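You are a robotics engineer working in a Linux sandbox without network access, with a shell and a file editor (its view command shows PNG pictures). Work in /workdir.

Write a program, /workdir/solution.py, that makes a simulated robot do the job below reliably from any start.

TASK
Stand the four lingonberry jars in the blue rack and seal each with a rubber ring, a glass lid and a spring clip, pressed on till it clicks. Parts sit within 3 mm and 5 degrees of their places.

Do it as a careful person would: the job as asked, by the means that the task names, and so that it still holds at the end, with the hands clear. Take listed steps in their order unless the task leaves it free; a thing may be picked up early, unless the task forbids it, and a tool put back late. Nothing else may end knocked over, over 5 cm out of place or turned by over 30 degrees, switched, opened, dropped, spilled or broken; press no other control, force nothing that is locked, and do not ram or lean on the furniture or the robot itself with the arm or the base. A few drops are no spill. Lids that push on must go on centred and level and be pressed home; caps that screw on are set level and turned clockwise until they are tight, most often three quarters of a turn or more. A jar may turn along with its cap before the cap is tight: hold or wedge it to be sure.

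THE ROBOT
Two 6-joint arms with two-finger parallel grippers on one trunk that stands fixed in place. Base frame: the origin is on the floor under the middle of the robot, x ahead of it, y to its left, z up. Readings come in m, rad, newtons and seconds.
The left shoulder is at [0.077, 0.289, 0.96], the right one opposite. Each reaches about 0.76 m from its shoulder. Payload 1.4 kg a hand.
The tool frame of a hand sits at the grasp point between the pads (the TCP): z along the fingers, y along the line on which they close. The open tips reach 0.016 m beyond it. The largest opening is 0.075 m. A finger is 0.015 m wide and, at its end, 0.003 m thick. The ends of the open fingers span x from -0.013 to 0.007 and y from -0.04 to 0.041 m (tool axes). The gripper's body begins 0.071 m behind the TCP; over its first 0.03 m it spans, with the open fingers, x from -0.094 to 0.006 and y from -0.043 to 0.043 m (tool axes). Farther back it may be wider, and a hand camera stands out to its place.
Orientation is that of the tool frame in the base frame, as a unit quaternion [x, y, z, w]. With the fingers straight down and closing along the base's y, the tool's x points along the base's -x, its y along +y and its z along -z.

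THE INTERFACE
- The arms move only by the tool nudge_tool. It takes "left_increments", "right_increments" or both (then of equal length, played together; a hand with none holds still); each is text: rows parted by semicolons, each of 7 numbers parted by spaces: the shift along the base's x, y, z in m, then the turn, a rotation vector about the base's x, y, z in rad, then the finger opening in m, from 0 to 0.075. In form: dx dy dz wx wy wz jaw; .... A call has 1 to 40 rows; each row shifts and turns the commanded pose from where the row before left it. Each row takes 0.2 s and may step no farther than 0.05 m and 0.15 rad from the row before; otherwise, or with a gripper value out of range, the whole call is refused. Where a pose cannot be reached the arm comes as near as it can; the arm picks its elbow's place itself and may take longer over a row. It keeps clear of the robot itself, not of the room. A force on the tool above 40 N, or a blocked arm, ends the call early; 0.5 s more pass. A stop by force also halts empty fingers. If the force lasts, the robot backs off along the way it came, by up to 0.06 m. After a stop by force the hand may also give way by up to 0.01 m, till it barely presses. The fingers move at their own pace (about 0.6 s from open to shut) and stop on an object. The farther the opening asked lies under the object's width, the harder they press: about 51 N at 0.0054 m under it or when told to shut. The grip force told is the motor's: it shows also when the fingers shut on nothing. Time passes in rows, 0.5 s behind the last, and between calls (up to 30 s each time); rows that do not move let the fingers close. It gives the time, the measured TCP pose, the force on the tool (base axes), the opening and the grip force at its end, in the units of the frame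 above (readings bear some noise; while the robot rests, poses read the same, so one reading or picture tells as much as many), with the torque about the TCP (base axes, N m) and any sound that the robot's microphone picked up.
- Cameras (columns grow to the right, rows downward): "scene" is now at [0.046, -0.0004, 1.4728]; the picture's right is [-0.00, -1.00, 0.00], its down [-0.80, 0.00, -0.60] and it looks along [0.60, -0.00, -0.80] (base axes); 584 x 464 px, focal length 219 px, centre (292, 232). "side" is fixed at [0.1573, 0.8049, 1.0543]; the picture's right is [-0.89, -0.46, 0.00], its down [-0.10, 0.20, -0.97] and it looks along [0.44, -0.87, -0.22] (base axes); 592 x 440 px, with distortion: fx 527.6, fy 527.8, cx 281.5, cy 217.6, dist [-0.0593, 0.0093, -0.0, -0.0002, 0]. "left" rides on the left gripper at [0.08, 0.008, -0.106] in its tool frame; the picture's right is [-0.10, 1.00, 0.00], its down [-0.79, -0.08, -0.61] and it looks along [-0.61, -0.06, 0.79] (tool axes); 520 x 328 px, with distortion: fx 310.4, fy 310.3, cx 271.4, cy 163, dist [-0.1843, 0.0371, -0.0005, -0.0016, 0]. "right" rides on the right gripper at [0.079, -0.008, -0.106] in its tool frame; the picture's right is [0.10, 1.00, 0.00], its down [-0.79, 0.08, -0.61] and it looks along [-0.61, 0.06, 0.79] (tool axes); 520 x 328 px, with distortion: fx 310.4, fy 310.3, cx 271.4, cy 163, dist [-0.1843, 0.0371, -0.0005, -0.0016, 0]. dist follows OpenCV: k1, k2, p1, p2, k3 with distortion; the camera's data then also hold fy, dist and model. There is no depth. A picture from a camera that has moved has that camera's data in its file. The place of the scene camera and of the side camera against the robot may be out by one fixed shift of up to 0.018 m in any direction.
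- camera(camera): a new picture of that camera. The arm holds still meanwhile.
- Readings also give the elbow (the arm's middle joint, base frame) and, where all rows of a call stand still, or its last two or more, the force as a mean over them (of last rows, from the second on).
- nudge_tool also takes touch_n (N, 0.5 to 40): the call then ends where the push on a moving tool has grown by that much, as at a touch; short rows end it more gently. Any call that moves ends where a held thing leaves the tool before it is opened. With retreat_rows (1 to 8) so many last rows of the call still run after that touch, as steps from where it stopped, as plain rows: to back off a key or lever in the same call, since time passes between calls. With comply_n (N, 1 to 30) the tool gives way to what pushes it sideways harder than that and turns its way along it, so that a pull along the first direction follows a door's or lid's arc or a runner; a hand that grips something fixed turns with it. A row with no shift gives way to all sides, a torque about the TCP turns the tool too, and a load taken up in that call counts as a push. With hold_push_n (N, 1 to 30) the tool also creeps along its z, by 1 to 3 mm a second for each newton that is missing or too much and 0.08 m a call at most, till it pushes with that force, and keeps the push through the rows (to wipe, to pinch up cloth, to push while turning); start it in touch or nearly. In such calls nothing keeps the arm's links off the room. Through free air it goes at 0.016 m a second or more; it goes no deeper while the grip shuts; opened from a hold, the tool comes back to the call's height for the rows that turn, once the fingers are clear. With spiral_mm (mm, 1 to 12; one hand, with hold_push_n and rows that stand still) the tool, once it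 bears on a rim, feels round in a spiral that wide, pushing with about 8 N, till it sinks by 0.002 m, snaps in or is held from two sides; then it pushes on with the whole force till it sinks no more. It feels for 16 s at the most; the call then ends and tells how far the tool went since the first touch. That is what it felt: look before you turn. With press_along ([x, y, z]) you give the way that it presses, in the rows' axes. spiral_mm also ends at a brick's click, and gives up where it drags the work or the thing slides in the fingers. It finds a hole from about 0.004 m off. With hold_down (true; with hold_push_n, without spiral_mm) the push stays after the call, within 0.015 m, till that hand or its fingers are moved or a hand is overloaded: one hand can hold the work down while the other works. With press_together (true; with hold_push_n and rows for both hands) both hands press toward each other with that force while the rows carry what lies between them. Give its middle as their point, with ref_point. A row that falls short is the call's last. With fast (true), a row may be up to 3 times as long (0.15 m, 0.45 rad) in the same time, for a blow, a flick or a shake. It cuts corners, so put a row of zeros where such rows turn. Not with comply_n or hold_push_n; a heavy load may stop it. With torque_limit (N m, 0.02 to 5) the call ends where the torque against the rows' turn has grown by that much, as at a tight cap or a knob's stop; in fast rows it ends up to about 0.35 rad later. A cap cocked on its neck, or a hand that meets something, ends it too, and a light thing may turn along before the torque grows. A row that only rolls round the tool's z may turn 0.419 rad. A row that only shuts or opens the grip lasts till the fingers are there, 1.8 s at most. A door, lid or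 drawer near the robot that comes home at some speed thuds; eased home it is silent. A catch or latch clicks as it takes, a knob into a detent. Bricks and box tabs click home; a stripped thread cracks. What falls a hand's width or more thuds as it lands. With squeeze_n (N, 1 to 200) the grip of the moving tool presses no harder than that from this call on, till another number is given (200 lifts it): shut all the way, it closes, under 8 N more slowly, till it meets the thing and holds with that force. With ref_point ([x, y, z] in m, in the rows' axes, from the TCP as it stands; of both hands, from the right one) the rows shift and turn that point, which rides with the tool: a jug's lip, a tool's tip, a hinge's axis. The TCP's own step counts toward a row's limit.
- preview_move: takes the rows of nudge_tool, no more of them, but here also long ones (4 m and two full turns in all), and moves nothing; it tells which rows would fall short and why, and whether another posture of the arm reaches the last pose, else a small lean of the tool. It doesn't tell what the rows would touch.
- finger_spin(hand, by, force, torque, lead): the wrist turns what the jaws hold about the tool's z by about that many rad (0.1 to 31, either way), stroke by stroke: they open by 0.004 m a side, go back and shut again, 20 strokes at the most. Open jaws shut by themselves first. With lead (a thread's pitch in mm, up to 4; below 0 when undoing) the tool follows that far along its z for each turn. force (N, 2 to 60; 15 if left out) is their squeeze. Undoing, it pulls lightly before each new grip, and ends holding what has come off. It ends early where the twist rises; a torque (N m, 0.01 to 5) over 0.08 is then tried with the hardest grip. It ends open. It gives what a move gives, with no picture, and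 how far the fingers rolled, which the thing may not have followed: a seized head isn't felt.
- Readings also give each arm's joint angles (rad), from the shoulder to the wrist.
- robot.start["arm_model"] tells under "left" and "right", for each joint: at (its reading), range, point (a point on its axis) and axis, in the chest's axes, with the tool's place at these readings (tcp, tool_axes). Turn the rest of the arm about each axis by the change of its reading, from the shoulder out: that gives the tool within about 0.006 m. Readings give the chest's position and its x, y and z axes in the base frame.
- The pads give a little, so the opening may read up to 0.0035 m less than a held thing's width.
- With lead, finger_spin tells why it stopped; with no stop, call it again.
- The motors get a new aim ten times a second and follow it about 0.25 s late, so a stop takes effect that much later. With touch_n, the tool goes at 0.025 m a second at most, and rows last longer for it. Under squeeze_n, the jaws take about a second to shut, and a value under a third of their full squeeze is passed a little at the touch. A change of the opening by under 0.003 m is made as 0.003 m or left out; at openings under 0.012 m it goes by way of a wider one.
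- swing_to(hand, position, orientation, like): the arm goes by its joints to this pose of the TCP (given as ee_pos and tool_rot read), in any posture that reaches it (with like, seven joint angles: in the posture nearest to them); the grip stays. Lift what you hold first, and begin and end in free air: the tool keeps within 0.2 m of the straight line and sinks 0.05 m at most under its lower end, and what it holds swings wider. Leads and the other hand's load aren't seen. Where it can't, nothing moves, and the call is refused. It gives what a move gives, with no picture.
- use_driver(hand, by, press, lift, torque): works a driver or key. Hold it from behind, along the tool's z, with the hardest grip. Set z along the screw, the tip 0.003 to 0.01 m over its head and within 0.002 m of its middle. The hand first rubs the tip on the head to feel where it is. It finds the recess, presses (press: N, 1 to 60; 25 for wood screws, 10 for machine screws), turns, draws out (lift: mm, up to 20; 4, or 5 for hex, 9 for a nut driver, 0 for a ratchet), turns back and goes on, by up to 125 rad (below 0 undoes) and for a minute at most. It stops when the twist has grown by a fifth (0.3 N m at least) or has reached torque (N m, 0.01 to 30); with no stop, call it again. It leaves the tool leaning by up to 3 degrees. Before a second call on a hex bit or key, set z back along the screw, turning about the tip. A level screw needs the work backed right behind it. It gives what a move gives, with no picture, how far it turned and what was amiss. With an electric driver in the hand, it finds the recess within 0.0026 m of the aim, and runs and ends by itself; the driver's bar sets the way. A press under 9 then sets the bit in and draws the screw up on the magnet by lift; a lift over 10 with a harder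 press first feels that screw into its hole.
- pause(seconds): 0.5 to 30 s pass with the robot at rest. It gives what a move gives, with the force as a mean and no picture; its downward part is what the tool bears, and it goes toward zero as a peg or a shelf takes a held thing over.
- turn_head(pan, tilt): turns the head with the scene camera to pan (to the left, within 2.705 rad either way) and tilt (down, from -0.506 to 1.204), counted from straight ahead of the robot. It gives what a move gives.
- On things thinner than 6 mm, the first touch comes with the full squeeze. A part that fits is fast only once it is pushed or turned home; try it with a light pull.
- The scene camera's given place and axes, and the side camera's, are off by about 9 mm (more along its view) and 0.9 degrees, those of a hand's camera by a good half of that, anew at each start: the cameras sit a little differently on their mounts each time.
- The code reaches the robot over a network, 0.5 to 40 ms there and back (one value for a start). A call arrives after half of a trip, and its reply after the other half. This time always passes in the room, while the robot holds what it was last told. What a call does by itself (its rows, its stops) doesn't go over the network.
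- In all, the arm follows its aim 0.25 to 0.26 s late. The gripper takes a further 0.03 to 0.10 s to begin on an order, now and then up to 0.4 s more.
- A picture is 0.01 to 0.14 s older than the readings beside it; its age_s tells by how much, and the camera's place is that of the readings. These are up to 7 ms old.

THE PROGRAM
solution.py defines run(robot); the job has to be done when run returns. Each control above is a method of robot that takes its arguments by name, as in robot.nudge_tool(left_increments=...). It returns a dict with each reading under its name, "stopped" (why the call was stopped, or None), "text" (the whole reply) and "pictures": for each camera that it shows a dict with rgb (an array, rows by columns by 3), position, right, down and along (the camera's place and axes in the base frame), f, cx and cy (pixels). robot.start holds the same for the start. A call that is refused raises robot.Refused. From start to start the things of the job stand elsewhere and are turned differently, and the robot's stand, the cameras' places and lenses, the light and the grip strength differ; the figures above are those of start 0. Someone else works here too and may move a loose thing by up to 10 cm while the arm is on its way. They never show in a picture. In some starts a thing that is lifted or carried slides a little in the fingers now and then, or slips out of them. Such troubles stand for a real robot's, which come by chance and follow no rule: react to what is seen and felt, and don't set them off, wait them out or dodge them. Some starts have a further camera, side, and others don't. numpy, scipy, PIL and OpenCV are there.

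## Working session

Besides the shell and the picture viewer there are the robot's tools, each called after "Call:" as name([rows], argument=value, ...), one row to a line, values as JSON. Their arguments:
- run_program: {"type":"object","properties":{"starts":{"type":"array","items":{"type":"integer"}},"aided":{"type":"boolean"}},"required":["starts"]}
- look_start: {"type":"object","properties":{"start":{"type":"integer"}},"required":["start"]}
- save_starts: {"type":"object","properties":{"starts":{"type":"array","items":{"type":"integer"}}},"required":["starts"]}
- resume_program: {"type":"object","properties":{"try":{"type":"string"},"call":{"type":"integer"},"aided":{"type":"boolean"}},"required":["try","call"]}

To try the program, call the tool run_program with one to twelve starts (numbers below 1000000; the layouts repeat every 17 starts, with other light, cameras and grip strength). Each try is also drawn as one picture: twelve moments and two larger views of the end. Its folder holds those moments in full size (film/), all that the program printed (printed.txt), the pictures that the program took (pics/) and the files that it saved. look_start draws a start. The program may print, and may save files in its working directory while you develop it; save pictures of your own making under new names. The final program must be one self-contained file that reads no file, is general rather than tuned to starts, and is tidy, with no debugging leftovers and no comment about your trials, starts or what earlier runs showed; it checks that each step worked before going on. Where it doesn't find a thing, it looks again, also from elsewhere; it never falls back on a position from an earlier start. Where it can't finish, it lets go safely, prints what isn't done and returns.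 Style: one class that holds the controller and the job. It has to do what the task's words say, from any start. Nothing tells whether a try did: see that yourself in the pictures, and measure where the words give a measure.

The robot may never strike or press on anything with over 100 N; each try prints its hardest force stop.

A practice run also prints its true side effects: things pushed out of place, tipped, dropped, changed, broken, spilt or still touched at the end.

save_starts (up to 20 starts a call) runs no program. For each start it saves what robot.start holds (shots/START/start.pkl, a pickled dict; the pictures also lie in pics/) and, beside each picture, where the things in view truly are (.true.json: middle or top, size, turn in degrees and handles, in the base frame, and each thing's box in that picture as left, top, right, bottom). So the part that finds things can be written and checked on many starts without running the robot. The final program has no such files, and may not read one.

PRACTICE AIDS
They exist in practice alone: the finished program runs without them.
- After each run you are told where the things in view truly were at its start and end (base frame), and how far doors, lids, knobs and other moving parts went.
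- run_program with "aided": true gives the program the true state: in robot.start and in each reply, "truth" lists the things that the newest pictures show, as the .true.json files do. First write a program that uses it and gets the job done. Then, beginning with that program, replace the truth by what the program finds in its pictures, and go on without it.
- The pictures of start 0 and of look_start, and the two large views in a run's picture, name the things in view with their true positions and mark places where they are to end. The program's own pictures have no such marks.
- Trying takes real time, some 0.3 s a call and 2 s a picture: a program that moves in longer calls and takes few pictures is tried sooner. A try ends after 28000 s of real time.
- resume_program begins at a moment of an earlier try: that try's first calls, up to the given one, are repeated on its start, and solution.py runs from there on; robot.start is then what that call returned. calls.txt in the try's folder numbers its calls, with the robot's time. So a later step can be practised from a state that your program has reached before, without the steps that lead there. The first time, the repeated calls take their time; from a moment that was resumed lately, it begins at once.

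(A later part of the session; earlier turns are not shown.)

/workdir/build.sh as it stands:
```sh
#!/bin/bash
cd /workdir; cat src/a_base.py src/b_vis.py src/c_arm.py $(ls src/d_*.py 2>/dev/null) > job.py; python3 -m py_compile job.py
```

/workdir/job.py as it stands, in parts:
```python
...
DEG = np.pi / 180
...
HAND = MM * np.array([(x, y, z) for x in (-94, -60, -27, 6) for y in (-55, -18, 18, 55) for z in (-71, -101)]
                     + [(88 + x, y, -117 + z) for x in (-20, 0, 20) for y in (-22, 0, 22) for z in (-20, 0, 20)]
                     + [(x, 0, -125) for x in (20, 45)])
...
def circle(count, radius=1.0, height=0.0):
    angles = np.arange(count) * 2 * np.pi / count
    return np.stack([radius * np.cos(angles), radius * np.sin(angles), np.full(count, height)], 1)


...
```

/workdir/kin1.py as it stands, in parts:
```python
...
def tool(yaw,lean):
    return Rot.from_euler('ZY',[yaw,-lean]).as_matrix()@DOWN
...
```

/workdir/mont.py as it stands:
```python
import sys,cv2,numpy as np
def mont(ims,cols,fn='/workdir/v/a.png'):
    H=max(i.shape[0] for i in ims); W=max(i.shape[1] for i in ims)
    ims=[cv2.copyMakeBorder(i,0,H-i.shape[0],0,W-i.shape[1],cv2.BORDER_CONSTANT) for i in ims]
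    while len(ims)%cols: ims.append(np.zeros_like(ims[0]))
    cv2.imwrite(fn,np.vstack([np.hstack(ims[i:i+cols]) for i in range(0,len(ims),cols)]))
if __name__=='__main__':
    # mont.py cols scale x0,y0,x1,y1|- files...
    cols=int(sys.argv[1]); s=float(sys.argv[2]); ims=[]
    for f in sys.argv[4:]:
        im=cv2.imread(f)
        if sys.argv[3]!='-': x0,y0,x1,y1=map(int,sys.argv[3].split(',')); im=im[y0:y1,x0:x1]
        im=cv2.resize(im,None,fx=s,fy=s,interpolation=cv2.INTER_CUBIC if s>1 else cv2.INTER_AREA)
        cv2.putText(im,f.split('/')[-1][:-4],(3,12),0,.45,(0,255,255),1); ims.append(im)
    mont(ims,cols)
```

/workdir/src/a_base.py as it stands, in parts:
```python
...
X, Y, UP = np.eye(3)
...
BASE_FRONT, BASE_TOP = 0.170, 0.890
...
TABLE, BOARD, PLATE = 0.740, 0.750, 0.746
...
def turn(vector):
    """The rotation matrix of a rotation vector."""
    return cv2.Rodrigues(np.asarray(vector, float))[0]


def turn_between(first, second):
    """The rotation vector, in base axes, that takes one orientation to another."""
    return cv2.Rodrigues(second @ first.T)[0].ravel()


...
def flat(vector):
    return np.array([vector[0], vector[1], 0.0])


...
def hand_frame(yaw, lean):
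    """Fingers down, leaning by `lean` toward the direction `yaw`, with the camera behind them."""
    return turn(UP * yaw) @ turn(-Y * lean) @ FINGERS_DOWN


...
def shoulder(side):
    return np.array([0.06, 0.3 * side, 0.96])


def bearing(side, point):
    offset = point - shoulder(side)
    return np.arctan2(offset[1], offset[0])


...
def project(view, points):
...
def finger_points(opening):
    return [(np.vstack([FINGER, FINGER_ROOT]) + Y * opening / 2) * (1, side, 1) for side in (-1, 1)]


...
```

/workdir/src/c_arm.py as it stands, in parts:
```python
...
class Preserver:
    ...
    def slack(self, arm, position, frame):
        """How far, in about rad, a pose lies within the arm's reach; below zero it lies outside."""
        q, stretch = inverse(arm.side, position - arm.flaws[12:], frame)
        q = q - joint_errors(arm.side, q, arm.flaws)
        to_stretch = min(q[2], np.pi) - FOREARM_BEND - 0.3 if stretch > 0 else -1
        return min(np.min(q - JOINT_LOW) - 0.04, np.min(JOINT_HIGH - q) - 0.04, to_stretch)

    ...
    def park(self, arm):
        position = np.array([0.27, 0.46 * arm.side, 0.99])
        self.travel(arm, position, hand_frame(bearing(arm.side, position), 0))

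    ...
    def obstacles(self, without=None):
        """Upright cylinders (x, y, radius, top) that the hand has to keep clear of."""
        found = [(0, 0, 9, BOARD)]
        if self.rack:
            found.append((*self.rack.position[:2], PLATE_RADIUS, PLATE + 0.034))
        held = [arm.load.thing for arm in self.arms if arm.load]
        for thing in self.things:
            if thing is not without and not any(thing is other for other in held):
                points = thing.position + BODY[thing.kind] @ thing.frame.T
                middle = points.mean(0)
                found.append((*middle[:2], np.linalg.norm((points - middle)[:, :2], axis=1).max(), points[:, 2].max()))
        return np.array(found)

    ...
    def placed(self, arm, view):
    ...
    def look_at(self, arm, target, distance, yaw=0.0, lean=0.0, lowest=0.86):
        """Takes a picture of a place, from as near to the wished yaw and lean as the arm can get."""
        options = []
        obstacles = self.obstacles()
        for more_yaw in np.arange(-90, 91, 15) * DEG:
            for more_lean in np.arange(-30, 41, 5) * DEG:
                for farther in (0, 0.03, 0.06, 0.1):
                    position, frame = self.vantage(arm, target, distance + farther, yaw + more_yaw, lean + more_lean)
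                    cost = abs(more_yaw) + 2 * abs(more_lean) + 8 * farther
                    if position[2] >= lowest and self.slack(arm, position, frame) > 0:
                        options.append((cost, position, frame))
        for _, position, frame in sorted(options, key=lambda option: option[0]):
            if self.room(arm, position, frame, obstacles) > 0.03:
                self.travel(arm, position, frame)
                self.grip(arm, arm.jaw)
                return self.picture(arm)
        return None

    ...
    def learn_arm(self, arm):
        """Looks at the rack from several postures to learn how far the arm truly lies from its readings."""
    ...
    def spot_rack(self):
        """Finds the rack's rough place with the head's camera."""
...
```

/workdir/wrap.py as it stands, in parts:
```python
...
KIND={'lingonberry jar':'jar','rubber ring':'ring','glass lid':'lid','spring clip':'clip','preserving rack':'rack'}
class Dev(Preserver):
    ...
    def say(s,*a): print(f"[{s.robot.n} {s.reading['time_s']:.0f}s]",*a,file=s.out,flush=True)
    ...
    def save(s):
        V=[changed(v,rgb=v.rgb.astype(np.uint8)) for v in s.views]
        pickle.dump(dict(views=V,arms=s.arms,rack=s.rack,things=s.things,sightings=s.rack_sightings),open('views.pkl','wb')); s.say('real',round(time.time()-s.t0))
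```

```bash
cd /workdir; for d in $(ls -d runs/* | tail -2); do echo $d; cat $d/out.txt; done
```

```text
runs/031_start2
[4 6s] rack True [0.4309 0.1059 0.746 ]
[16 20s] learn True 4 4 [0.4178 0.0918 0.746 ] [-1.  6.  9. 20. 16. 50.  0. -9. 25. 22.  2.  0. -0. -0.  3.] [ 0.08    0.0128 -0.1027]
[62 72s] learn True 4 8 [0.4221 0.0964 0.746 ] [-3. -2.  5. 24. -9. -7.  0.  6.  3.  1. -8.  0. -1.  1.  1.] [ 0.0912 -0.0126 -0.1062]
[93 107s] [[0.43, 0.096, 0.759]]
[93 107s] real 98
runs/031_start5
[4 7s] rack True [ 0.2977 -0.0206  0.746 ]
[14 21s]   ! left ["left hand out of reach, approached as far as the arm can: row 8 (row 8: the arm would meet the robot's body; short by 0.003 m and 0.017 rad)"]
[16 22s] learn True 4 4 [ 0.2719 -0.0018  0.746 ] [  1.   7. -10.  -3.  29. -11.   0.  -3.   7.  23.  -5.   0.  -0.   0.  -1.] [ 0.0804  0.0052 -0.0995]
[17 23s]   ! left ["left hand out of reach, approached as far as the arm can: row 3 (row 3: the arm would meet the robot's body; short by 0.015 m and 0.087 rad)"]
[62 76s] learn True 4 8 [ 0.2688 -0.003   0.746 ] [ -1.  -4.   3.  -6.  18.  30.   0.  14.   7.   9. -16.   0.   0.  -1.   0.] [ 0.0849 -0.0113 -0.1072]
[93 115s] [[0.268, -0.004, 0.759]]
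[93 115s] real 107
```

```bash
cd /workdir; cat > ds.py <<'E'
import sys,glob; sys.path.insert(0,'/workdir')
from wrap import *
from mont import mont
def load(run):
    d=pickle.load(open(glob.glob(f'/workdir/runs/{run}/views.pkl')[0],'rb'))
    for v in d['views']: v.rgb=v.rgb.astype(np.float32)
    return d
def img(v,s=1,crop=None,sets=(),text=''):
    im=cv2.resize(v.rgb[...,::-1].astype(np.uint8),None,fx=s,fy=s,interpolation=cv2.INTER_CUBIC if s>1 else cv2.INTER_AREA)
    for uv,col in sets:
        for p in uv:
            if np.all(np.abs(p)<3000): cv2.circle(im,(int(round((p[0]+.5)*s-.5)),int(round((p[1]+.5)*s-.5))),1 if s>=3 else 0,col,-1)
    if crop is not None:
        x0,y0,x1,y1=[int(c*s) for c in crop]; im=cv2.copyMakeBorder(im,2000,2000,2000,2000,0)[y0+2000:y1+2000,x0+2000:x1+2000].copy()
    if text: cv2.putText(im,text,(3,12),0,.42,(0,0,0),3); cv2.putText(im,text,(3,12),0,.42,(0,255,255),1)
    return im
E
python3 - <<'E'
from ds import *
ims=[]
for r in('031_start2','031_start5'):
    d=load(r)
    for v in d['views']:
        if v.tag=='survey' or (v.tag=='rack' and v.arm=='left' and r[-1]=='5'): ims.append(img(v,.9,text=f'{v.call} {v.tool[0].round(2)}'))
mont(ims,4)
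E
```

```text
(no output)
```

View /workdir/v/a.png

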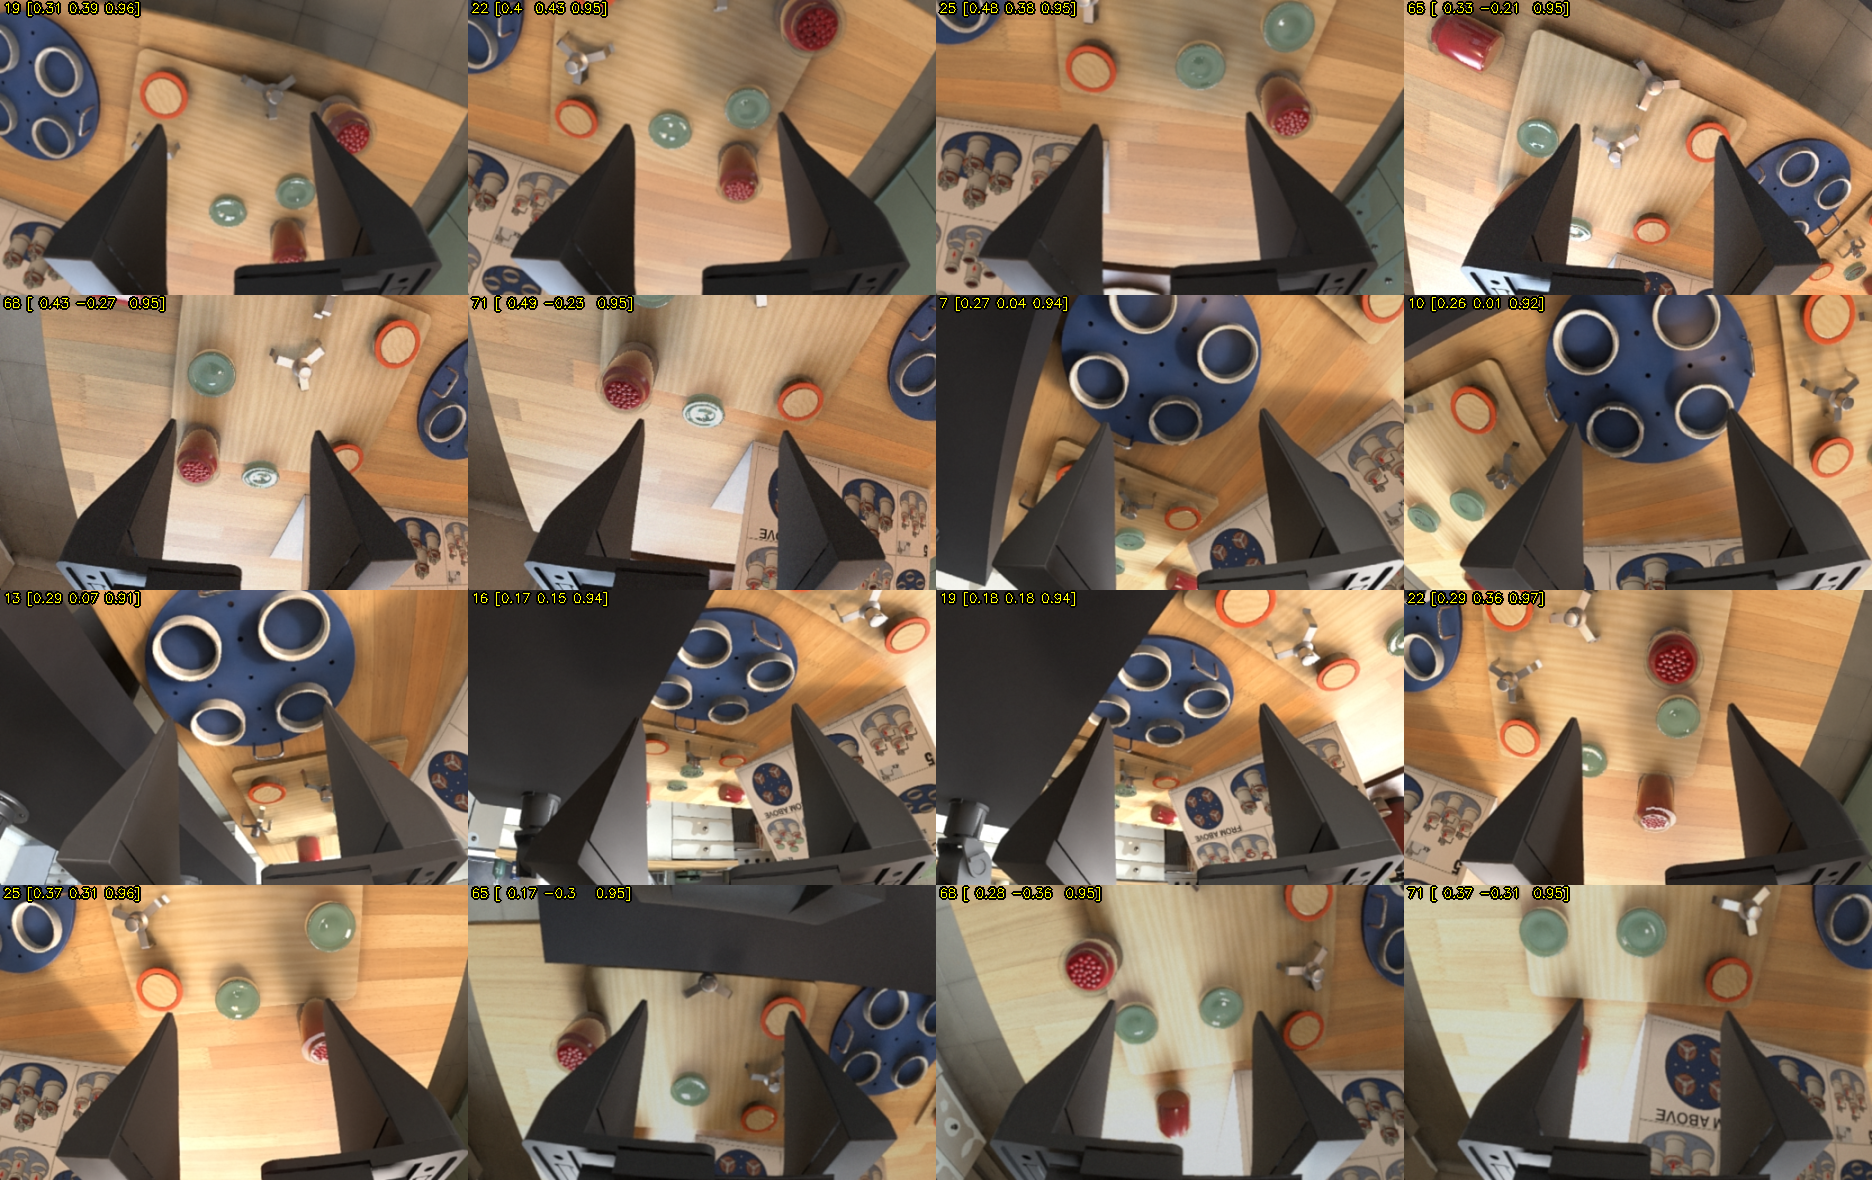

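```bash
cd /workdir; cat > solution.py <<'E'
import sys; sys.path.insert(0,'/workdir')
from wrap import *
def run(robot):
    b=Dev(robot); rng=np.random.default_rng(1); D=[]
    for a in b.arms: b.park(a)
    a=b.arms[0]
    while len(D)<330:
        p=np.array([rng.uniform(.17,.33),rng.uniform(-.08,.55),rng.choice([.77,.8,.83,.87,.92,.96])]); yaw=rng.uniform(-120,120)*DEG; lean=rng.uniform(-30,35)*DEG
        R=hand_frame(bearing(1,p)+yaw,lean)
        if b.slack(a,p,R)<0: continue
        room=b.room(a,p,R,np.array([(0.06,.3,.05,1.1)]))
        if not -.015<room<.06: continue
        mid=np.array([.4,p[1],.9]); Rm=hand_frame(bearing(1,mid)+yaw*.9,0); P=[a.command,(mid,Rm),(p+X*.05,R),(p,R)]
        rows=';'.join(' '.join(f'{v:.5f}' for v in (*(n[0]-o[0]),*turn_between(o[1],n[1]),.075)) for o,n in zip(P,P[1:]))
        try: t=robot.preview_move(left_increments=rows)['text']
        except robot.Refused as e: t='refused '+str(e)
        D.append((p,yaw,lean,R,t))
    pickle.dump(D,open('prev.pkl','wb'))
E
```

```text
(no output)
```

Call:
run_program(starts=[5], aided=true)

```text
start 5: the program ran to its end; ended at 10 s after 332 calls; force stops 0; side effects: none; picture: runs/032_start5/film.png
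truly, at the start (base frame, m): preserving rack middle [0.268, -0.004, 0.759], turned -93.0 degrees; lingonberry jar middle [0.49, 0.381, 0.781], turned 136.0 degrees; rubber ring middle [0.421, 0.188, 0.767], turned -90.0 degrees; glass lid middle [0.448, 0.28, 0.756], turned -141.0 degrees; lingonberry jar middle [0.526, -0.393, 0.768], turned -97.0 degrees; rubber ring middle [0.41, -0.2, 0.767], turned -90.0 degrees; glass lid middle [0.365, -0.308, 0.756], turned 81.0 degrees; lingonberry jar middle [0.285, 0.372, 0.786], turned -179.0 degrees; rubber ring middle [0.251, 0.186, 0.767], turned -90.0 degrees; glass lid middle [0.367, 0.393, 0.756], turned -101.0 degrees; lingonberry jar middle [0.279, -0.441, 0.786], turned 178.0 degrees; rubber ring middle [0.24, -0.2, 0.767], turned -90.0 degrees; glass lid middle [0.371, -0.417, 0.756], turned 93.0 degrees; spring clip middle [0.343, 0.187, 0.772], turned -90.0 degrees; spring clip middle [0.331, -0.197, 0.772], turned -65.0 degrees; spring clip middle [0.252, 0.269, 0.772], turned 68.0 degrees
truly, at the end (base frame, m): preserving rack middle [0.268, -0.004, 0.759], turned -93.0 degrees; lingonberry jar middle [0.49, 0.381, 0.781], turned 136.0 degrees; rubber ring middle [0.421, 0.188, 0.767], turned -90.0 degrees; glass lid middle [0.448, 0.28, 0.756], turned -141.0 degrees; lingonberry jar middle [0.526, -0.393, 0.768], turned -97.0 degrees; rubber ring middle [0.41, -0.2, 0.767], turned -90.0 degrees; glass lid middle [0.365, -0.308, 0.756], turned 81.0 degrees; lingonberry jar middle [0.285, 0.372, 0.786], turned -179.0 degrees; rubber ring middle [0.251, 0.186, 0.767], turned -90.0 degrees; glass lid middle [0.367, 0.393, 0.756], turned -101.0 degrees; lingonberry jar middle [0.279, -0.441, 0.786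], turned 178.0 degrees; rubber ring middle [0.24, -0.2, 0.767], turned -90.0 degrees; glass lid middle [0.371, -0.417, 0.756], turned 93.0 degrees; spring clip middle [0.343, 0.187, 0.772], turned -90.0 degrees; spring clip middle [0.331, -0.197, 0.772], turned -65.0 degrees; spring clip middle [0.252, 0.269, 0.772], turned 68.0 degrees
```

```bash
cd /workdir; cat > t0.py <<'E'
from wrap import *
import re,collections,glob
D=pickle.load(open(sorted(glob.glob('runs/*/prev.pkl'))[-1],'rb'))
print(collections.Counter(re.sub(r'[-\d.]+','#',d[4])[:150] for d in D).most_common(8))
rows=[]
for p,yaw,lean,R,t in D:
    pts=p+np.vstack([HAND]+finger_points(.075))@R.T
    g=np.maximum(pts[:,0]-.17,pts[:,2]-.89); c=np.linalg.norm(pts[:,:2]-(.06,.3),axis=1)-.05
    bad=('row 3' in t or '3 (' in t or '-3' in t.split('(')[0]) and 'short' in t
    rows.append((g.min(),c.min(),bad,p,yaw,lean,t,pts[g.argmin()],g.argmin()))
for lo,hi in zip(np.arange(-.015,.06,.005),np.arange(-.01,.065,.005)):
    A=[r for r in rows if lo<=r[0]<hi and r[1]>.05]; B=[r for r in rows if lo<=r[1]<hi and r[0]>.03]
    print(round(lo,3),'plate',sum(r[2] for r in A),len(A),'column',sum(r[2] for r in B),len(B))
for r in sorted([r for r in rows if r[2]],key=lambda r:-min(r[:2]))[:14]: print(np.round(r[:2],3),r[3],round(r[4]/DEG),round(r[5]/DEG),r[7],r[8],r[6][28:130])
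E
python3 t0.py
```

```text
[('every row is in reach', 290), ('left hand would fall short: row # (row #: joint # at its end (# is at the shoulder); short by # m and # rad; another posture of the arm reaches the la', 16), ("left hand would fall short: row # (row #: the arm would meet the robot's body; short by # m and # rad; no clear posture reaches the last pose from her", 12), ('left hand would fall short: row #, # (row #: joint # at its end (# is at the shoulder); short by # m and # rad; another posture of the arm reaches the', 7), ('left hand would fall short: row #, #, # (row #: joint # at its end (# is at the shoulder); short by # m and # rad; another posture of the arm reaches ', 3), ('left hand would fall short: row #, # (row #: joint # at its end (# is at the shoulder); short by # m and # rad; no clear posture reaches the last pose', 2)]
-0.015 plate 8 12 column 0 0
-0.01 plate 0 15 column 0 1
-0.005 plate 1 11 column 0 0
0.0 plate 0 11 column 0 0
0.005 plate 1 12 column 0 2
0.01 plate 0 30 column 0 3
0.015 plate 0 14 column 0 4
0.02 plate 2 15 column 0 0
0.025 plate 0 20 column 0 2
0.03 plate 0 14 column 0 0
0.035 plate 0 19 column 0 1
0.04 plate 0 18 column 0 3
0.045 plate 0 14 column 0 6
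0.05 plate 0 46 column 0 4
0.055 plate 0 28 column 0 2
[0.024 0.282] [ 0.2662 -0.0534  0.87  ] -107 -3 [ 0.1945 -0.0313  0.9044] 75 row 1, 2, 3 (row 1: joint 6 at its end (1 is at the shoulder); short by 0.31 m and 1.798 rad; another 
[0.021 0.241] [ 0.2016 -0.0573  0.92  ] -118 -6 [ 0.1892 -0.0937  0.911 ] 84 row 1, 2, 3 (row 1: joint 6 at its end (1 is at the shoulder); short by 0.304 m and 1.676 rad; another
[0.014 0.022] [0.1953 0.2665 0.92  ] -114 -14 [0.1672 0.2913 0.904 ] 66 row 3 (row 3: the arm would meet the robot's body; short by 0.006 m and 0.0 rad; no clear posture reac
[0.012 0.01 ] [0.1709 0.2423 0.92  ] 62 16 [0.1461 0.2707 0.9021] 86 row 3 (row 3: the arm would meet the robot's body; short by 0.005 m and 0.0 rad; no clear posture reac
[0.008 0.202] [0.2806 0.0325 0.87  ] -119 -13 [0.1726 0.0499 0.8977] 76 row 1, 2, 3 (row 1: joint 6 at its end (1 is at the shoulder); short by 0.248 m and 1.676 rad; another
[0.014 0.003] [0.1718 0.3227 0.92  ] 109 -17 [0.1411 0.3009 0.9042] 85 row 3 (row 3: the arm would meet the robot's body; short by 0.028 m and 0.0 rad; no clear posture reac
[-0.002  0.254] [ 0.2124 -0.0675  0.83  ] -51 21 [ 0.1579 -0.0898  0.8879] 75 row 1, 3 (row 1: joint 4 at its end (1 is at the shoulder); short by 0.048 m and 0.192 rad; no clear p
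[ 0.027 -0.004] [0.2357 0.2473 0.87  ] -4 14 [0.1967 0.199  0.9115] 74 row 3 (row 3: the arm would meet the robot's body; short by 0.011 m and 0.0 rad; no clear posture reac
[ 0.017 -0.005] [0.2373 0.3389 0.87  ] 21 25 [0.1826 0.3735 0.9072] 93 row 3 (row 3: the arm would meet the robot's body; short by 0.016 m and 0.0 rad; no clear posture reac
[-0.011  0.208] [0.2014 0.005  0.87  ] -39 -18 [ 0.1592 -0.0099  0.8726] 63 row 3 (row 3: the arm would meet the robot's body; short by 0.003 m and 0.0 rad; no clear posture reac
[-0.011  0.065] [0.191  0.1923 0.8   ] 66 -4 [0.1591 0.2421 0.8455] 93 row 3 (row 3: the arm would meet the robot's body; short by 0.003 m and 0.0 rad; no clear posture reac
[-0.011  0.179] [0.2848 0.0941 0.83  ] -109 -19 [0.159  0.0934 0.8644] 77 row 3 (row 3: the arm would meet the robot's body; short by 0.003 m and 0.0 rad; no clear posture reac
[-0.012  0.116] [0.2221 0.1118 0.77  ] -49 33 [0.1572 0.0796 0.8784] 77 row 3 (row 3: the arm would meet the robot's body; short by 0.008 m and 0.0 rad; no clear posture reac
[-0.012  0.066] [0.2212 0.357  0.8   ] 93 18 [0.1581 0.4113 0.8762] 95 row 3 (row 3: the arm would meet the robot's body; short by 0.014 m and 0.0 rad; no clear posture reac
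```

```bash
cd /workdir; python3 - <<'E'
s=open('src/c_arm.py').read()
s=s.replace('''found = [(0, 0, 9, BOARD)]''','''found = [(0, 0, 9, BOARD)] + [(*shoulder(arm.side)[:2], 0.065, 1.05) for arm in self.arms]''')
s=s.replace('''            if self.room(arm, position, frame, obstacles) > 0.03:
''','''            eye = position + frame @ arm.mount[0]
            edge = eye[0] + (target[0] - 0.05 - eye[0]) * max(eye[2] - BASE_TOP, 0) / (eye[2] - target[2])
            if edge > BASE_FRONT and self.room(arm, position, frame, obstacles) > 0.03:
''')
open('src/c_arm.py','w').write(s)
E
./build.sh; cat > solution.py <<'E'
import sys; sys.path.insert(0,'/workdir')
from wrap import *
def run(robot):
    b=Dev(robot)
    try:
        for a in b.arms: b.park(a)
        b.say('rack',b.spot_rack(),b.rack.position); T={(t['name'],tuple(t['centre'])):t for t in robot.start['truth']+b.robot.now}.values()
        for a in b.arms:
            b.tag='rack'; n=len(b.views); ok=b.learn_arm(a); b.say('learn',ok,len(b.views)-n,len(b.rack_sightings),b.rack.position,(a.flaws*1e3).round(0),a.mount[0])
            for v in b.views[n:]: b.placed(a,v)
            b.things=[Record(kind=KIND[t['name']],position=np.array(t['centre'])-UP*t['size'][2]/2,frame=np.eye(3),t=t) for t in T if 'rack' not in t['name']]
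            b.tag='survey'
            for dx,dy in((-.08,.33),(.03,.38),(.14,.3)): b.look_at(a,np.array([max(.26,b.rack.position[0]+dx),b.rack.position[1]+dy*a.side,.746]),.36,0,-15*DEG,.9)
            for t in sorted(b.things,key=lambda t:t.position[0]):
                if (t.position[1]-b.rack.position[1])*a.side<0: continue
                top=t.position+UP*t.t['size'][2]*.8; b.tag=t.t
                lean=np.random.uniform(0,25)*DEG; yaw=np.random.uniform(-40,40)*DEG
                v=b.look_at(a,top,np.random.uniform(.16,.20),yaw,lean,.8)
            b.park(a)
        b.say([t['centre'] for t in T if 'rack' in t['name']])
    finally: b.save()
E
```

```text
(no output)
```

Call:
run_program(starts=[4,7,9,13,14,16], aided=true)

```text
start 4: the program ran to its end; ended at 111 s after 93 calls; force stops 0; side effects: none; picture: runs/033_start4/film.png
truly, at the start (base frame, m): preserving rack middle [0.392, -0.046, 0.759], turned -90.0 degrees; lingonberry jar middle [0.577, 0.333, 0.768], turned -89.0 degrees; rubber ring middle [0.46, 0.13, 0.767], turned -90.0 degrees; glass lid middle [0.517, 0.169, 0.754], turned -93.0 degrees; lingonberry jar middle [0.378, -0.377, 0.786], turned -88.0 degrees; rubber ring middle [0.463, -0.257, 0.767], turned -89.0 degrees; glass lid middle [0.495, -0.374, 0.756], turned 70.0 degrees; lingonberry jar middle [0.29, 0.368, 0.786], turned 150.0 degrees; rubber ring middle [0.29, 0.13, 0.767], turned -90.0 degrees; glass lid middle [0.263, 0.251, 0.756], turned 130.0 degrees; lingonberry jar middle [0.269, -0.493, 0.786], turned 31.0 degrees; rubber ring middle [0.293, -0.26, 0.767], turned -89.0 degrees; glass lid middle [0.53, -0.458, 0.753], turned 17.0 degrees; spring clip middle [0.382, 0.13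, 0.772], turned -90.0 degrees; spring clip middle [0.437, -0.463, 0.772], turned -151.0 degrees; spring clip middle [0.372, 0.237, 0.772], turned -136.0 degrees
truly, at the end (base frame, m): preserving rack middle [0.392, -0.046, 0.759], turned -90.0 degrees; lingonberry jar middle [0.577, 0.333, 0.768], turned -89.0 degrees; rubber ring middle [0.46, 0.13, 0.767], turned -90.0 degrees; glass lid middle [0.517, 0.169, 0.754], turned -93.0 degrees; lingonberry jar middle [0.378, -0.377, 0.786], turned -88.0 degrees; rubber ring middle [0.463, -0.257, 0.767], turned -89.0 degrees; glass lid middle [0.495, -0.374, 0.756], turned 70.0 degrees; lingonberry jar middle [0.29, 0.368, 0.786], turned 150.0 degrees; rubber ring middle [0.29, 0.13, 0.767], turned -90.0 degrees; glass lid middle [0.263, 0.251, 0.756], turned 130.0 degrees; lingonberry jar middle [0.269, -0.493, 0.786], turned 31.0 degrees; rubber ring middle [0.293, -0.26, 0.767], turned -89.0 degrees; glass lid middle [0.53, -0.458, 0.753], turned 17.0 degrees; spring clip middle [0.382, 0.13, 0.772], turned -90.0 degrees; spring clip middle [0.437, -0.463, 0.772], turned -151.0 degrees; spring clip middle [0.372, 0.237, 0.772], turned -136.0 degrees

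start 7: the program ran to its end; ended at 107 s after 93 calls; force stops 0; side effects: none; picture: runs/033_start7/film.png
truly, at the start (base frame, m): preserving rack middle [0.443, 0.04, 0.759], turned 80.0 degrees; lingonberry jar middle [0.671, 0.453, 0.768], turned -88.0 degrees; rubber ring middle [0.56, 0.23, 0.767], turned -90.0 degrees; glass lid middle [0.582, 0.334, 0.756], turned -78.0 degrees; lingonberry jar middle [0.655, -0.254, 0.776], turned 142.0 degrees; rubber ring middle [0.56, -0.15, 0.767], turned -90.0 degrees; glass lid middle [0.552, -0.207, 0.756], turned 55.0 degrees; lingonberry jar middle [0.39, 0.43, 0.786], turned -90.0 degrees; rubber ring middle [0.39, 0.23, 0.767], turned -90.0 degrees; glass lid middle [0.48, 0.477, 0.756], turned 147.0 degrees; lingonberry jar middle [0.348, -0.379, 0.786], turned -6.0 degrees; rubber ring middle [0.39, -0.15, 0.767], turned -90.0 degrees; glass lid middle [0.475, -0.35, 0.756], turned -90.0 degrees; spring clip middle [0.482, 0.23, 0.772], turned -90.0 degrees; spring clip middle [0.577, -0.358, 0.772], turned -63.0 degrees; spring clip middle [0.456, 0.34, 0.772], turned 169.0 degrees
truly, at the end (base frame, m): preserving rack middle [0.443, 0.04, 0.759], turned 80.0 degrees; lingonberry jar middle [0.671, 0.453, 0.768], turned -88.0 degrees; rubber ring middle [0.56, 0.23, 0.767], turned -90.0 degrees; glass lid middle [0.582, 0.334, 0.756], turned -78.0 degrees; lingonberry jar middle [0.655, -0.254, 0.776], turned 142.0 degrees; rubber ring middle [0.56, -0.15, 0.767], turned -90.0 degrees; glass lid middle [0.552, -0.207, 0.756], turned 55.0 degrees; lingonberry jar middle [0.39, 0.43, 0.786], turned -90.0 degrees; rubber ring middle [0.39, 0.23, 0.767], turned -90.0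 degrees; glass lid middle [0.48, 0.477, 0.756], turned 147.0 degrees; lingonberry jar middle [0.348, -0.379, 0.786], turned -6.0 degrees; rubber ring middle [0.39, -0.15, 0.767], turned -90.0 degrees; glass lid middle [0.475, -0.35, 0.756], turned -90.0 degrees; spring clip middle [0.482, 0.23, 0.772], turned -90.0 degrees; spring clip middle [0.577, -0.358, 0.772], turned -63.0 degrees; spring clip middle [0.456, 0.34, 0.772], turned 169.0 degrees

start 9: the program ran to its end; ended at 107 s after 93 calls; force stops 0; side effects: none; picture: runs/033_start9/film.png
truly, at the start (base frame, m): preserving rack middle [0.476, -0.114, 0.759], turned -95.0 degrees; lingonberry jar middle [0.605, 0.291, 0.786], turned 56.0 degrees; rubber ring middle [0.56, 0.07, 0.767], turned -91.0 degrees; glass lid middle [0.616, 0.168, 0.754], turned -19.0 degrees; lingonberry jar middle [0.635, -0.512, 0.781], turned 87.0 degrees; rubber ring middle [0.551, -0.304, 0.767], turned -87.0 degrees; glass lid middle [0.611, -0.396, 0.754], turned -159.0 degrees; lingonberry jar middle [0.351, 0.315, 0.786], turned 25.0 degrees; rubber ring middle [0.39, 0.073, 0.767], turned -91.0 degrees; glass lid middle [0.478, 0.272, 0.756], turned -91.0 degrees; lingonberry jar middle [0.394, -0.514, 0.786], turned -87.0 degrees; rubber ring middle [0.382, -0.314, 0.767], turned -87.0 degrees; glass lid middle [0.479, -0.509, 0.756], turned -87.0 degrees; spring clip middle [0.482, 0.072, 0.772], turned -91.0 degrees; spring clip middle [0.524, -0.404, 0.772], turned -87.0 degrees; spring clip middle [0.44, 0.165, 0.772], turned -102.0 degrees
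truly, at the end (base frame, m): preserving rack middle [0.476, -0.114, 0.759], turned -95.0 degrees; lingonberry jar middle [0.605, 0.291, 0.786], turned 56.0 degrees; rubber ring middle [0.56, 0.07, 0.767], turned -91.0 degrees; glass lid middle [0.616, 0.168, 0.754], turned -19.0 degrees; lingonberry jar middle [0.635, -0.512, 0.781], turned 87.0 degrees; rubber ring middle [0.551, -0.304, 0.767], turned -87.0 degrees; glass lid middle [0.611, -0.396, 0.754], turned -159.0 degrees; lingonberry jar middle [0.351, 0.315, 0.786], turned 25.0 degrees; rubber ring middle [0.39, 0.073, 0.767], turned -91.0 degrees; glass lid middle [0.478, 0.272, 0.756], turned -91.0 degrees; lingonberry jar middle [0.394, -0.514, 0.786], turned -87.0 degrees; rubber ring middle [0.382, -0.314, 0.767], turned -87.0 degrees; glass lid middle [0.479, -0.509, 0.756], turned -87.0 degrees; spring clip middle [0.482, 0.072, 0.772], turned -91.0 degrees; spring clip middle [0.524, -0.404, 0.772], turned -87.0 degrees; spring clip middle [0.44, 0.165, 0.772], turned -102.0 degrees

start 13: the program ran to its end; ended at 113 s after 93 calls; force stops 0; side effects: none; picture: runs/033_start13/film.png
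truly, at the start (base frame, m): preserving rack middle [0.445, -0.052, 0.759], turned -87.0 degrees; lingonberry jar middle [0.51, 0.33, 0.786], turned -90.0 degrees; rubber ring middle [0.51, 0.13, 0.767], turned -90.0 degrees; glass lid middle [0.626, 0.264, 0.746], turned -54.0 degrees; lingonberry jar middle [0.601, -0.464, 0.776], turned 119.0 degrees; rubber ring middle [0.49, -0.256, 0.767], turned -87.0 degrees; glass lid middle [0.547, -0.34, 0.755], turned 77.0 degrees; lingonberry jar middle [0.303, 0.23, 0.786], turned -20.0 degrees; rubber ring middle [0.34, 0.13, 0.767], turned -90.0 degrees; glass lid middle [0.425, 0.33, 0.756], turned -90.0 degrees; lingonberry jar middle [0.289, -0.445, 0.786], turned 11.0 degrees; rubber ring middle [0.32, -0.267, 0.767], turned -87.0 degrees; glass lid middle [0.43, -0.367, 0.756], turned 12.0 degrees; spring clip middle [0.321, 0.373, 0.765], turned -13.0 degrees; spring clip middle [0.411, -0.258, 0.772], turned -62.0 degrees; spring clip middle [0.402, 0.223, 0.772], turned 26.0 degrees
truly, at the end (base frame, m): preserving rack middle [0.445, -0.052, 0.759], turned -87.0 degrees; lingonberry jar middle [0.51, 0.33, 0.786], turned -90.0 degrees; rubber ring middle [0.51, 0.13, 0.767], turned -90.0 degrees; glass lid middle [0.626, 0.264, 0.746], turned -54.0 degrees; lingonberry jar middle [0.601, -0.464, 0.776], turned 119.0 degrees; rubber ring middle [0.49, -0.256, 0.767], turned -87.0 degrees; glass lid middle [0.547, -0.34, 0.755], turned 77.0 degrees; lingonberry jar middle [0.303, 0.23, 0.786], turned -20.0 degrees; rubber ring middle [0.34, 0.13, 0.767], turned -90.0 degrees; glass lid middle [0.425, 0.33, 0.756], turned -90.0 degrees; lingonberry jar middle [0.289, -0.445, 0.786], turned 11.0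 degrees; rubber ring middle [0.32, -0.267, 0.767], turned -87.0 degrees; glass lid middle [0.43, -0.367, 0.756], turned 12.0 degrees; spring clip middle [0.321, 0.373, 0.765], turned -13.0 degrees; spring clip middle [0.411, -0.258, 0.772], turned -62.0 degrees; spring clip middle [0.402, 0.223, 0.772], turned 26.0 degrees

start 14: the program ran to its end; ended at 116 s after 93 calls; force stops 0; side effects: none; picture: runs/033_start14/film.png
truly, at the start (base frame, m): preserving rack middle [0.479, -0.063, 0.759], turned 179.0 degrees; lingonberry jar middle [0.558, 0.339, 0.786], turned -87.0 degrees; rubber ring middle [0.569, 0.139, 0.767], turned -87.0 degrees; glass lid middle [0.616, 0.251, 0.754], turned -20.0 degrees; lingonberry jar middle [0.576, -0.407, 0.786], turned -91.0 degrees; rubber ring middle [0.566, -0.264, 0.767], turned -88.0 degrees; glass lid middle [0.489, -0.373, 0.756], turned 95.0 degrees; lingonberry jar middle [0.378, 0.445, 0.768], turned 0.0 degrees; rubber ring middle [0.399, 0.13, 0.767], turned -87.0 degrees; glass lid middle [0.473, 0.335, 0.756], turned -87.0 degrees; lingonberry jar middle [0.369, -0.394, 0.786], turned -158.0 degrees; rubber ring middle [0.396, -0.269, 0.767], turned -88.0 degrees; glass lid middle [0.486, -0.467, 0.756], turned -88.0 degrees; spring clip middle [0.47, 0.237, 0.772], turned -162.0 degrees; spring clip middle [0.487, -0.264, 0.772], turned -63.0 degrees; spring clip middle [0.359, 0.256, 0.77], turned -142.0 degrees
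truly, at the end (base frame, m): preserving rack middle [0.479, -0.063, 0.759], turned 179.0 degrees; lingonberry jar middle [0.558, 0.339, 0.786], turned -87.0 degrees; rubber ring middle [0.569, 0.139, 0.767], turned -87.0 degrees; glass lid middle [0.616, 0.251, 0.754], turned -20.0 degrees; lingonberry jar middle [0.576, -0.407, 0.786], turned -91.0 degrees; rubber ring middle [0.566, -0.264, 0.767], turned -88.0 degrees; glass lid middle [0.489, -0.373, 0.756], turned 95.0 degrees; lingonberry jar middle [0.378, 0.445, 0.768], turned 0.0 degrees; rubber ring middle [0.399, 0.13, 0.767], turned -87.0 degrees; glass lid middle [0.473, 0.335, 0.756], turned -87.0 degrees; lingonberry jar middle [0.369, -0.394, 0.786], turned -158.0 degrees; rubber ring middle [0.396, -0.269, 0.767], turned -88.0 degrees; glass lid middle [0.486, -0.467, 0.756], turned -88.0 degrees; spring clip middle [0.47, 0.237, 0.772], turned -162.0 degrees; spring clip middle [0.487, -0.264, 0.772], turned -63.0 degrees; spring clip middle [0.359, 0.256, 0.77], turned -142.0 degrees

start 16: the program ran to its end; ended at 113 s after 93 calls; force stops 0; side effects: none; picture: runs/033_start16/film.png
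truly, at the start (base frame, m): preserving rack middle [0.428, -0.056, 0.759], turned -94.0 degrees; lingonberry jar middle [0.504, 0.357, 0.786], turned 86.0 degrees; rubber ring middle [0.51, 0.13, 0.767], turned -90.0 degrees; glass lid middle [0.586, 0.226, 0.746], turned 31.0 degrees; lingonberry jar middle [0.51, -0.45, 0.786], turned -90.0 degrees; rubber ring middle [0.51, -0.25, 0.767], turned -90.0 degrees; glass lid middle [0.558, -0.341, 0.756], turned 165.0 degrees; lingonberry jar middle [0.477, 0.224, 0.786], turned -122.0 degrees; rubber ring middle [0.34, 0.13, 0.767], turned -90.0 degrees; glass lid middle [0.299, 0.357, 0.755], turned -39.0 degrees; lingonberry jar middle [0.371, -0.561, 0.768], turned 170.0 degrees; rubber ring middle [0.34, -0.25, 0.767], turned -90.0 degrees; glass lid middle [0.62, -0.433, 0.746], turned -84.0 degrees; spring clip middle [0.434, 0.114, 0.772], turned -99.0 degrees; spring clip middle [0.431, -0.247, 0.772], turned -65.0 degrees; spring clip middle [0.341, 0.223, 0.772], turned -88.0 degrees
truly, at the end (base frame, m): preserving rack middle [0.428, -0.056, 0.759], turned -94.0 degrees; lingonberry jar middle [0.504, 0.357, 0.786], turned 86.0 degrees; rubber ring middle [0.51, 0.13, 0.767], turned -90.0 degrees; glass lid middle [0.586, 0.226, 0.746], turned 31.0 degrees; lingonberry jar middle [0.51, -0.45, 0.786], turned -90.0 degrees; rubber ring middle [0.51, -0.25, 0.767], turned -90.0 degrees; glass lid middle [0.558, -0.341, 0.756], turned 165.0 degrees; lingonberry jar middle [0.477, 0.224, 0.786], turned -122.0 degrees; rubber ring middle [0.34, 0.13, 0.767], turned -90.0 degrees; glass lid middle [0.299, 0.357, 0.755], turned -39.0 degrees; lingonberry jar middle [0.371, -0.561, 0.768], turned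 170.0 degrees; rubber ring middle [0.34, -0.25, 0.767], turned -90.0 degrees; glass lid middle [0.62, -0.433, 0.746], turned -84.0 degrees; spring clip middle [0.434, 0.114, 0.772], turned -99.0 degrees; spring clip middle [0.431, -0.247, 0.772], turned -65.0 degrees; spring clip middle [0.341, 0.223, 0.772], turned -88.0 degrees
```

```bash
cd /workdir; for d in $(ls -d runs/* | tail -6); do echo $d; cut -c1-170 $d/out.txt; done
```

```text
runs/033_start13
[4 6s] rack True [ 0.4434 -0.0735  0.746 ]
[16 22s] learn True 4 4 [ 0.4367 -0.04    0.746 ] [ -2.  -5.  15.  35.  58. -23.   0.   3.  18.  -2.  -5.   0.  -0.   0.   1.] [ 0.0797  0.0085 -0.1079]
[62 78s] learn True 4 8 [ 0.4346 -0.0438  0.746 ] [16. -4.  8.  3. -3. 13.  0.  1. 13.  6. -3.  0. -0.  1.  2.] [ 0.0826 -0.0083 -0.1061]
[93 113s] [[0.445, -0.052, 0.759]]
[93 113s] real 118
runs/033_start14
[4 7s] rack True [ 0.5038 -0.0646  0.746 ]
[16 23s] learn True 4 4 [ 0.4883 -0.0603  0.746 ] [ -1. -12.   3. -44.   5. -30.   0.   5.  11.   5. -13.   0.  -0.   0.   0.] [ 0.0801  0.0098 -0.1022]
[62 80s] learn True 4 8 [ 0.4866 -0.0643  0.746 ] [ -4.  -4.  -1. -22.  16.  -8.   0.   3.  -1.   5.  -5.   0.   0.   2.   0.] [ 0.0826 -0.0108 -0.1076]
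[93 116s] [[0.479, -0.063, 0.759]]
[93 116s] real 114
runs/033_start16
[4 5s] rack True [ 0.4337 -0.0613  0.746 ]
[16 21s] learn True 4 4 [ 0.4306 -0.0564  0.746 ] [  0.  -3.  -0. -15.  12.   4.   0.   4.   3.   9.  -7.   0.  -0.   0.   1.] [ 0.086   0.0055 -0.1133]
[62 76s] learn True 4 8 [ 0.4278 -0.0586  0.746 ] [-29.  14.   2.   6. -43.   1.   0.  -1.  14.  25.   0.   0.   1.   1.   4.] [ 0.0822 -0.0074 -0.1091]
[93 113s] [[0.428, -0.056, 0.759]]
[93 113s] real 116
runs/033_start4
[4 7s] rack True [ 0.3877 -0.042   0.746 ]
[16 23s] learn True 4 4 [ 0.385  -0.0459  0.746 ] [-1. -1.  8.  8.  7. 25.  0.  3. 21. 19. -3.  0. -0.  0.  3.] [ 0.0806  0.0123 -0.1033]
[62 76s] learn True 4 8 [ 0.3912 -0.0426  0.746 ] [-1. 15. -4. -5. 14. 19.  0. -6.  5. 21. -3.  0. -1.  1.  1.] [ 0.0809 -0.0078 -0.112 ]
[93 111s] [[0.392, -0.046, 0.759]]
[93 111s] real 113
runs/033_start7
[4 5s] rack True [0.4498 0.0397 0.746 ]
[16 21s] learn True 4 4 [0.4604 0.036  0.746 ] [ -0.  -5.  -6. -75. -19.  23.   0.   4.  -0.  19.  -4.   0.  -0.  -0.  -0.] [ 0.0757  0.0039 -0.0945]
[62 72s] learn True 4 8 [0.455  0.0288 0.746 ] [-17.  -1.  -1. -17.  24. -29.   0.   2.   4.   3.  -4.   0.   1.   1.   1.] [ 0.0852 -0.0117 -0.1075]
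[93 107s] [[0.443, 0.04, 0.759]]
[93 107s] real 110
runs/033_start9
[4 6s] rack True [ 0.4823 -0.108   0.746 ]
[16 22s] learn True 4 4 [ 0.4804 -0.1199  0.746 ] [  1. -16.  -0. -35. -38.  29.   0.   9.  -2.   0. -21.   0.  -0.   0.  -1.] [ 0.0798  0.0059 -0.1007]
[62 74s] learn True 4 8 [ 0.4709 -0.1274  0.746 ] [-30.  10.   7.  41.  30.  20.   0.  -7.  11.   2.  -0.   0.   2.   0.   3.] [ 0.0873 -0.0119 -0.106 ]
[93 107s] [[0.476, -0.114, 0.759]]
[93 107s] real 105
```

```bash
cd /workdir; cat >> ds.py <<'E'
RUNS=['031_start2','031_start5']+[f'033_start{s}' for s in(4,7,9,13,14,16)]
def world(d):
    """truth -> model world, by the rack"""
    t=[t for v in d['views'] for t in v.truth if 'rack' in t['name']][0]
    y=turn_between(np.eye(3),d['rack'].frame)[2]-t['yaw']*DEG; y=(y+np.pi/4)%(np.pi/2)-np.pi/4; R=turn(UP*y)
    return lambda c: R@(np.array(c)-flat(t['centre']))+flat(d['rack'].position)
def closeups(kind):
    for r in RUNS:
        d=load(r); W=world(d)
        for v in d['views']:
            if isinstance(v.tag,dict) and KIND[v.tag['name']]==kind: yield r,v,v.tag,W(v.tag['centre'])
def box(v,c,half):
    u=project(v,c); return (u[0]-half,u[1]-half,u[0]+half,u[1]+half)
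E
python3 - <<'E'
from ds import *
ims=[img(v,1.5,box(v,c,78),text=f"{r[9:]} y{t['yaw']:.0f} t{t['tilt']}") for r,v,t,c in closeups('clip')]
mont(ims,8,'/workdir/v/a.png')
ims=[img(v,1.25,box(v,c,95),text=f"{r[9:]} y{t['yaw']:.0f} t{t['tilt']}") for r,v,t,c in closeups('jar')]
mont(ims,8,'/workdir/v/b.png')
ims=[img(v,1.5,box(v,c,70),text=f"{r[9:]} y{t['yaw']:.0f} t{t['tilt']}") for r,v,t,c in closeups('lid')]
mont(ims,8,'/workdir/v/c.png')
E
```

```text
(no output)
```

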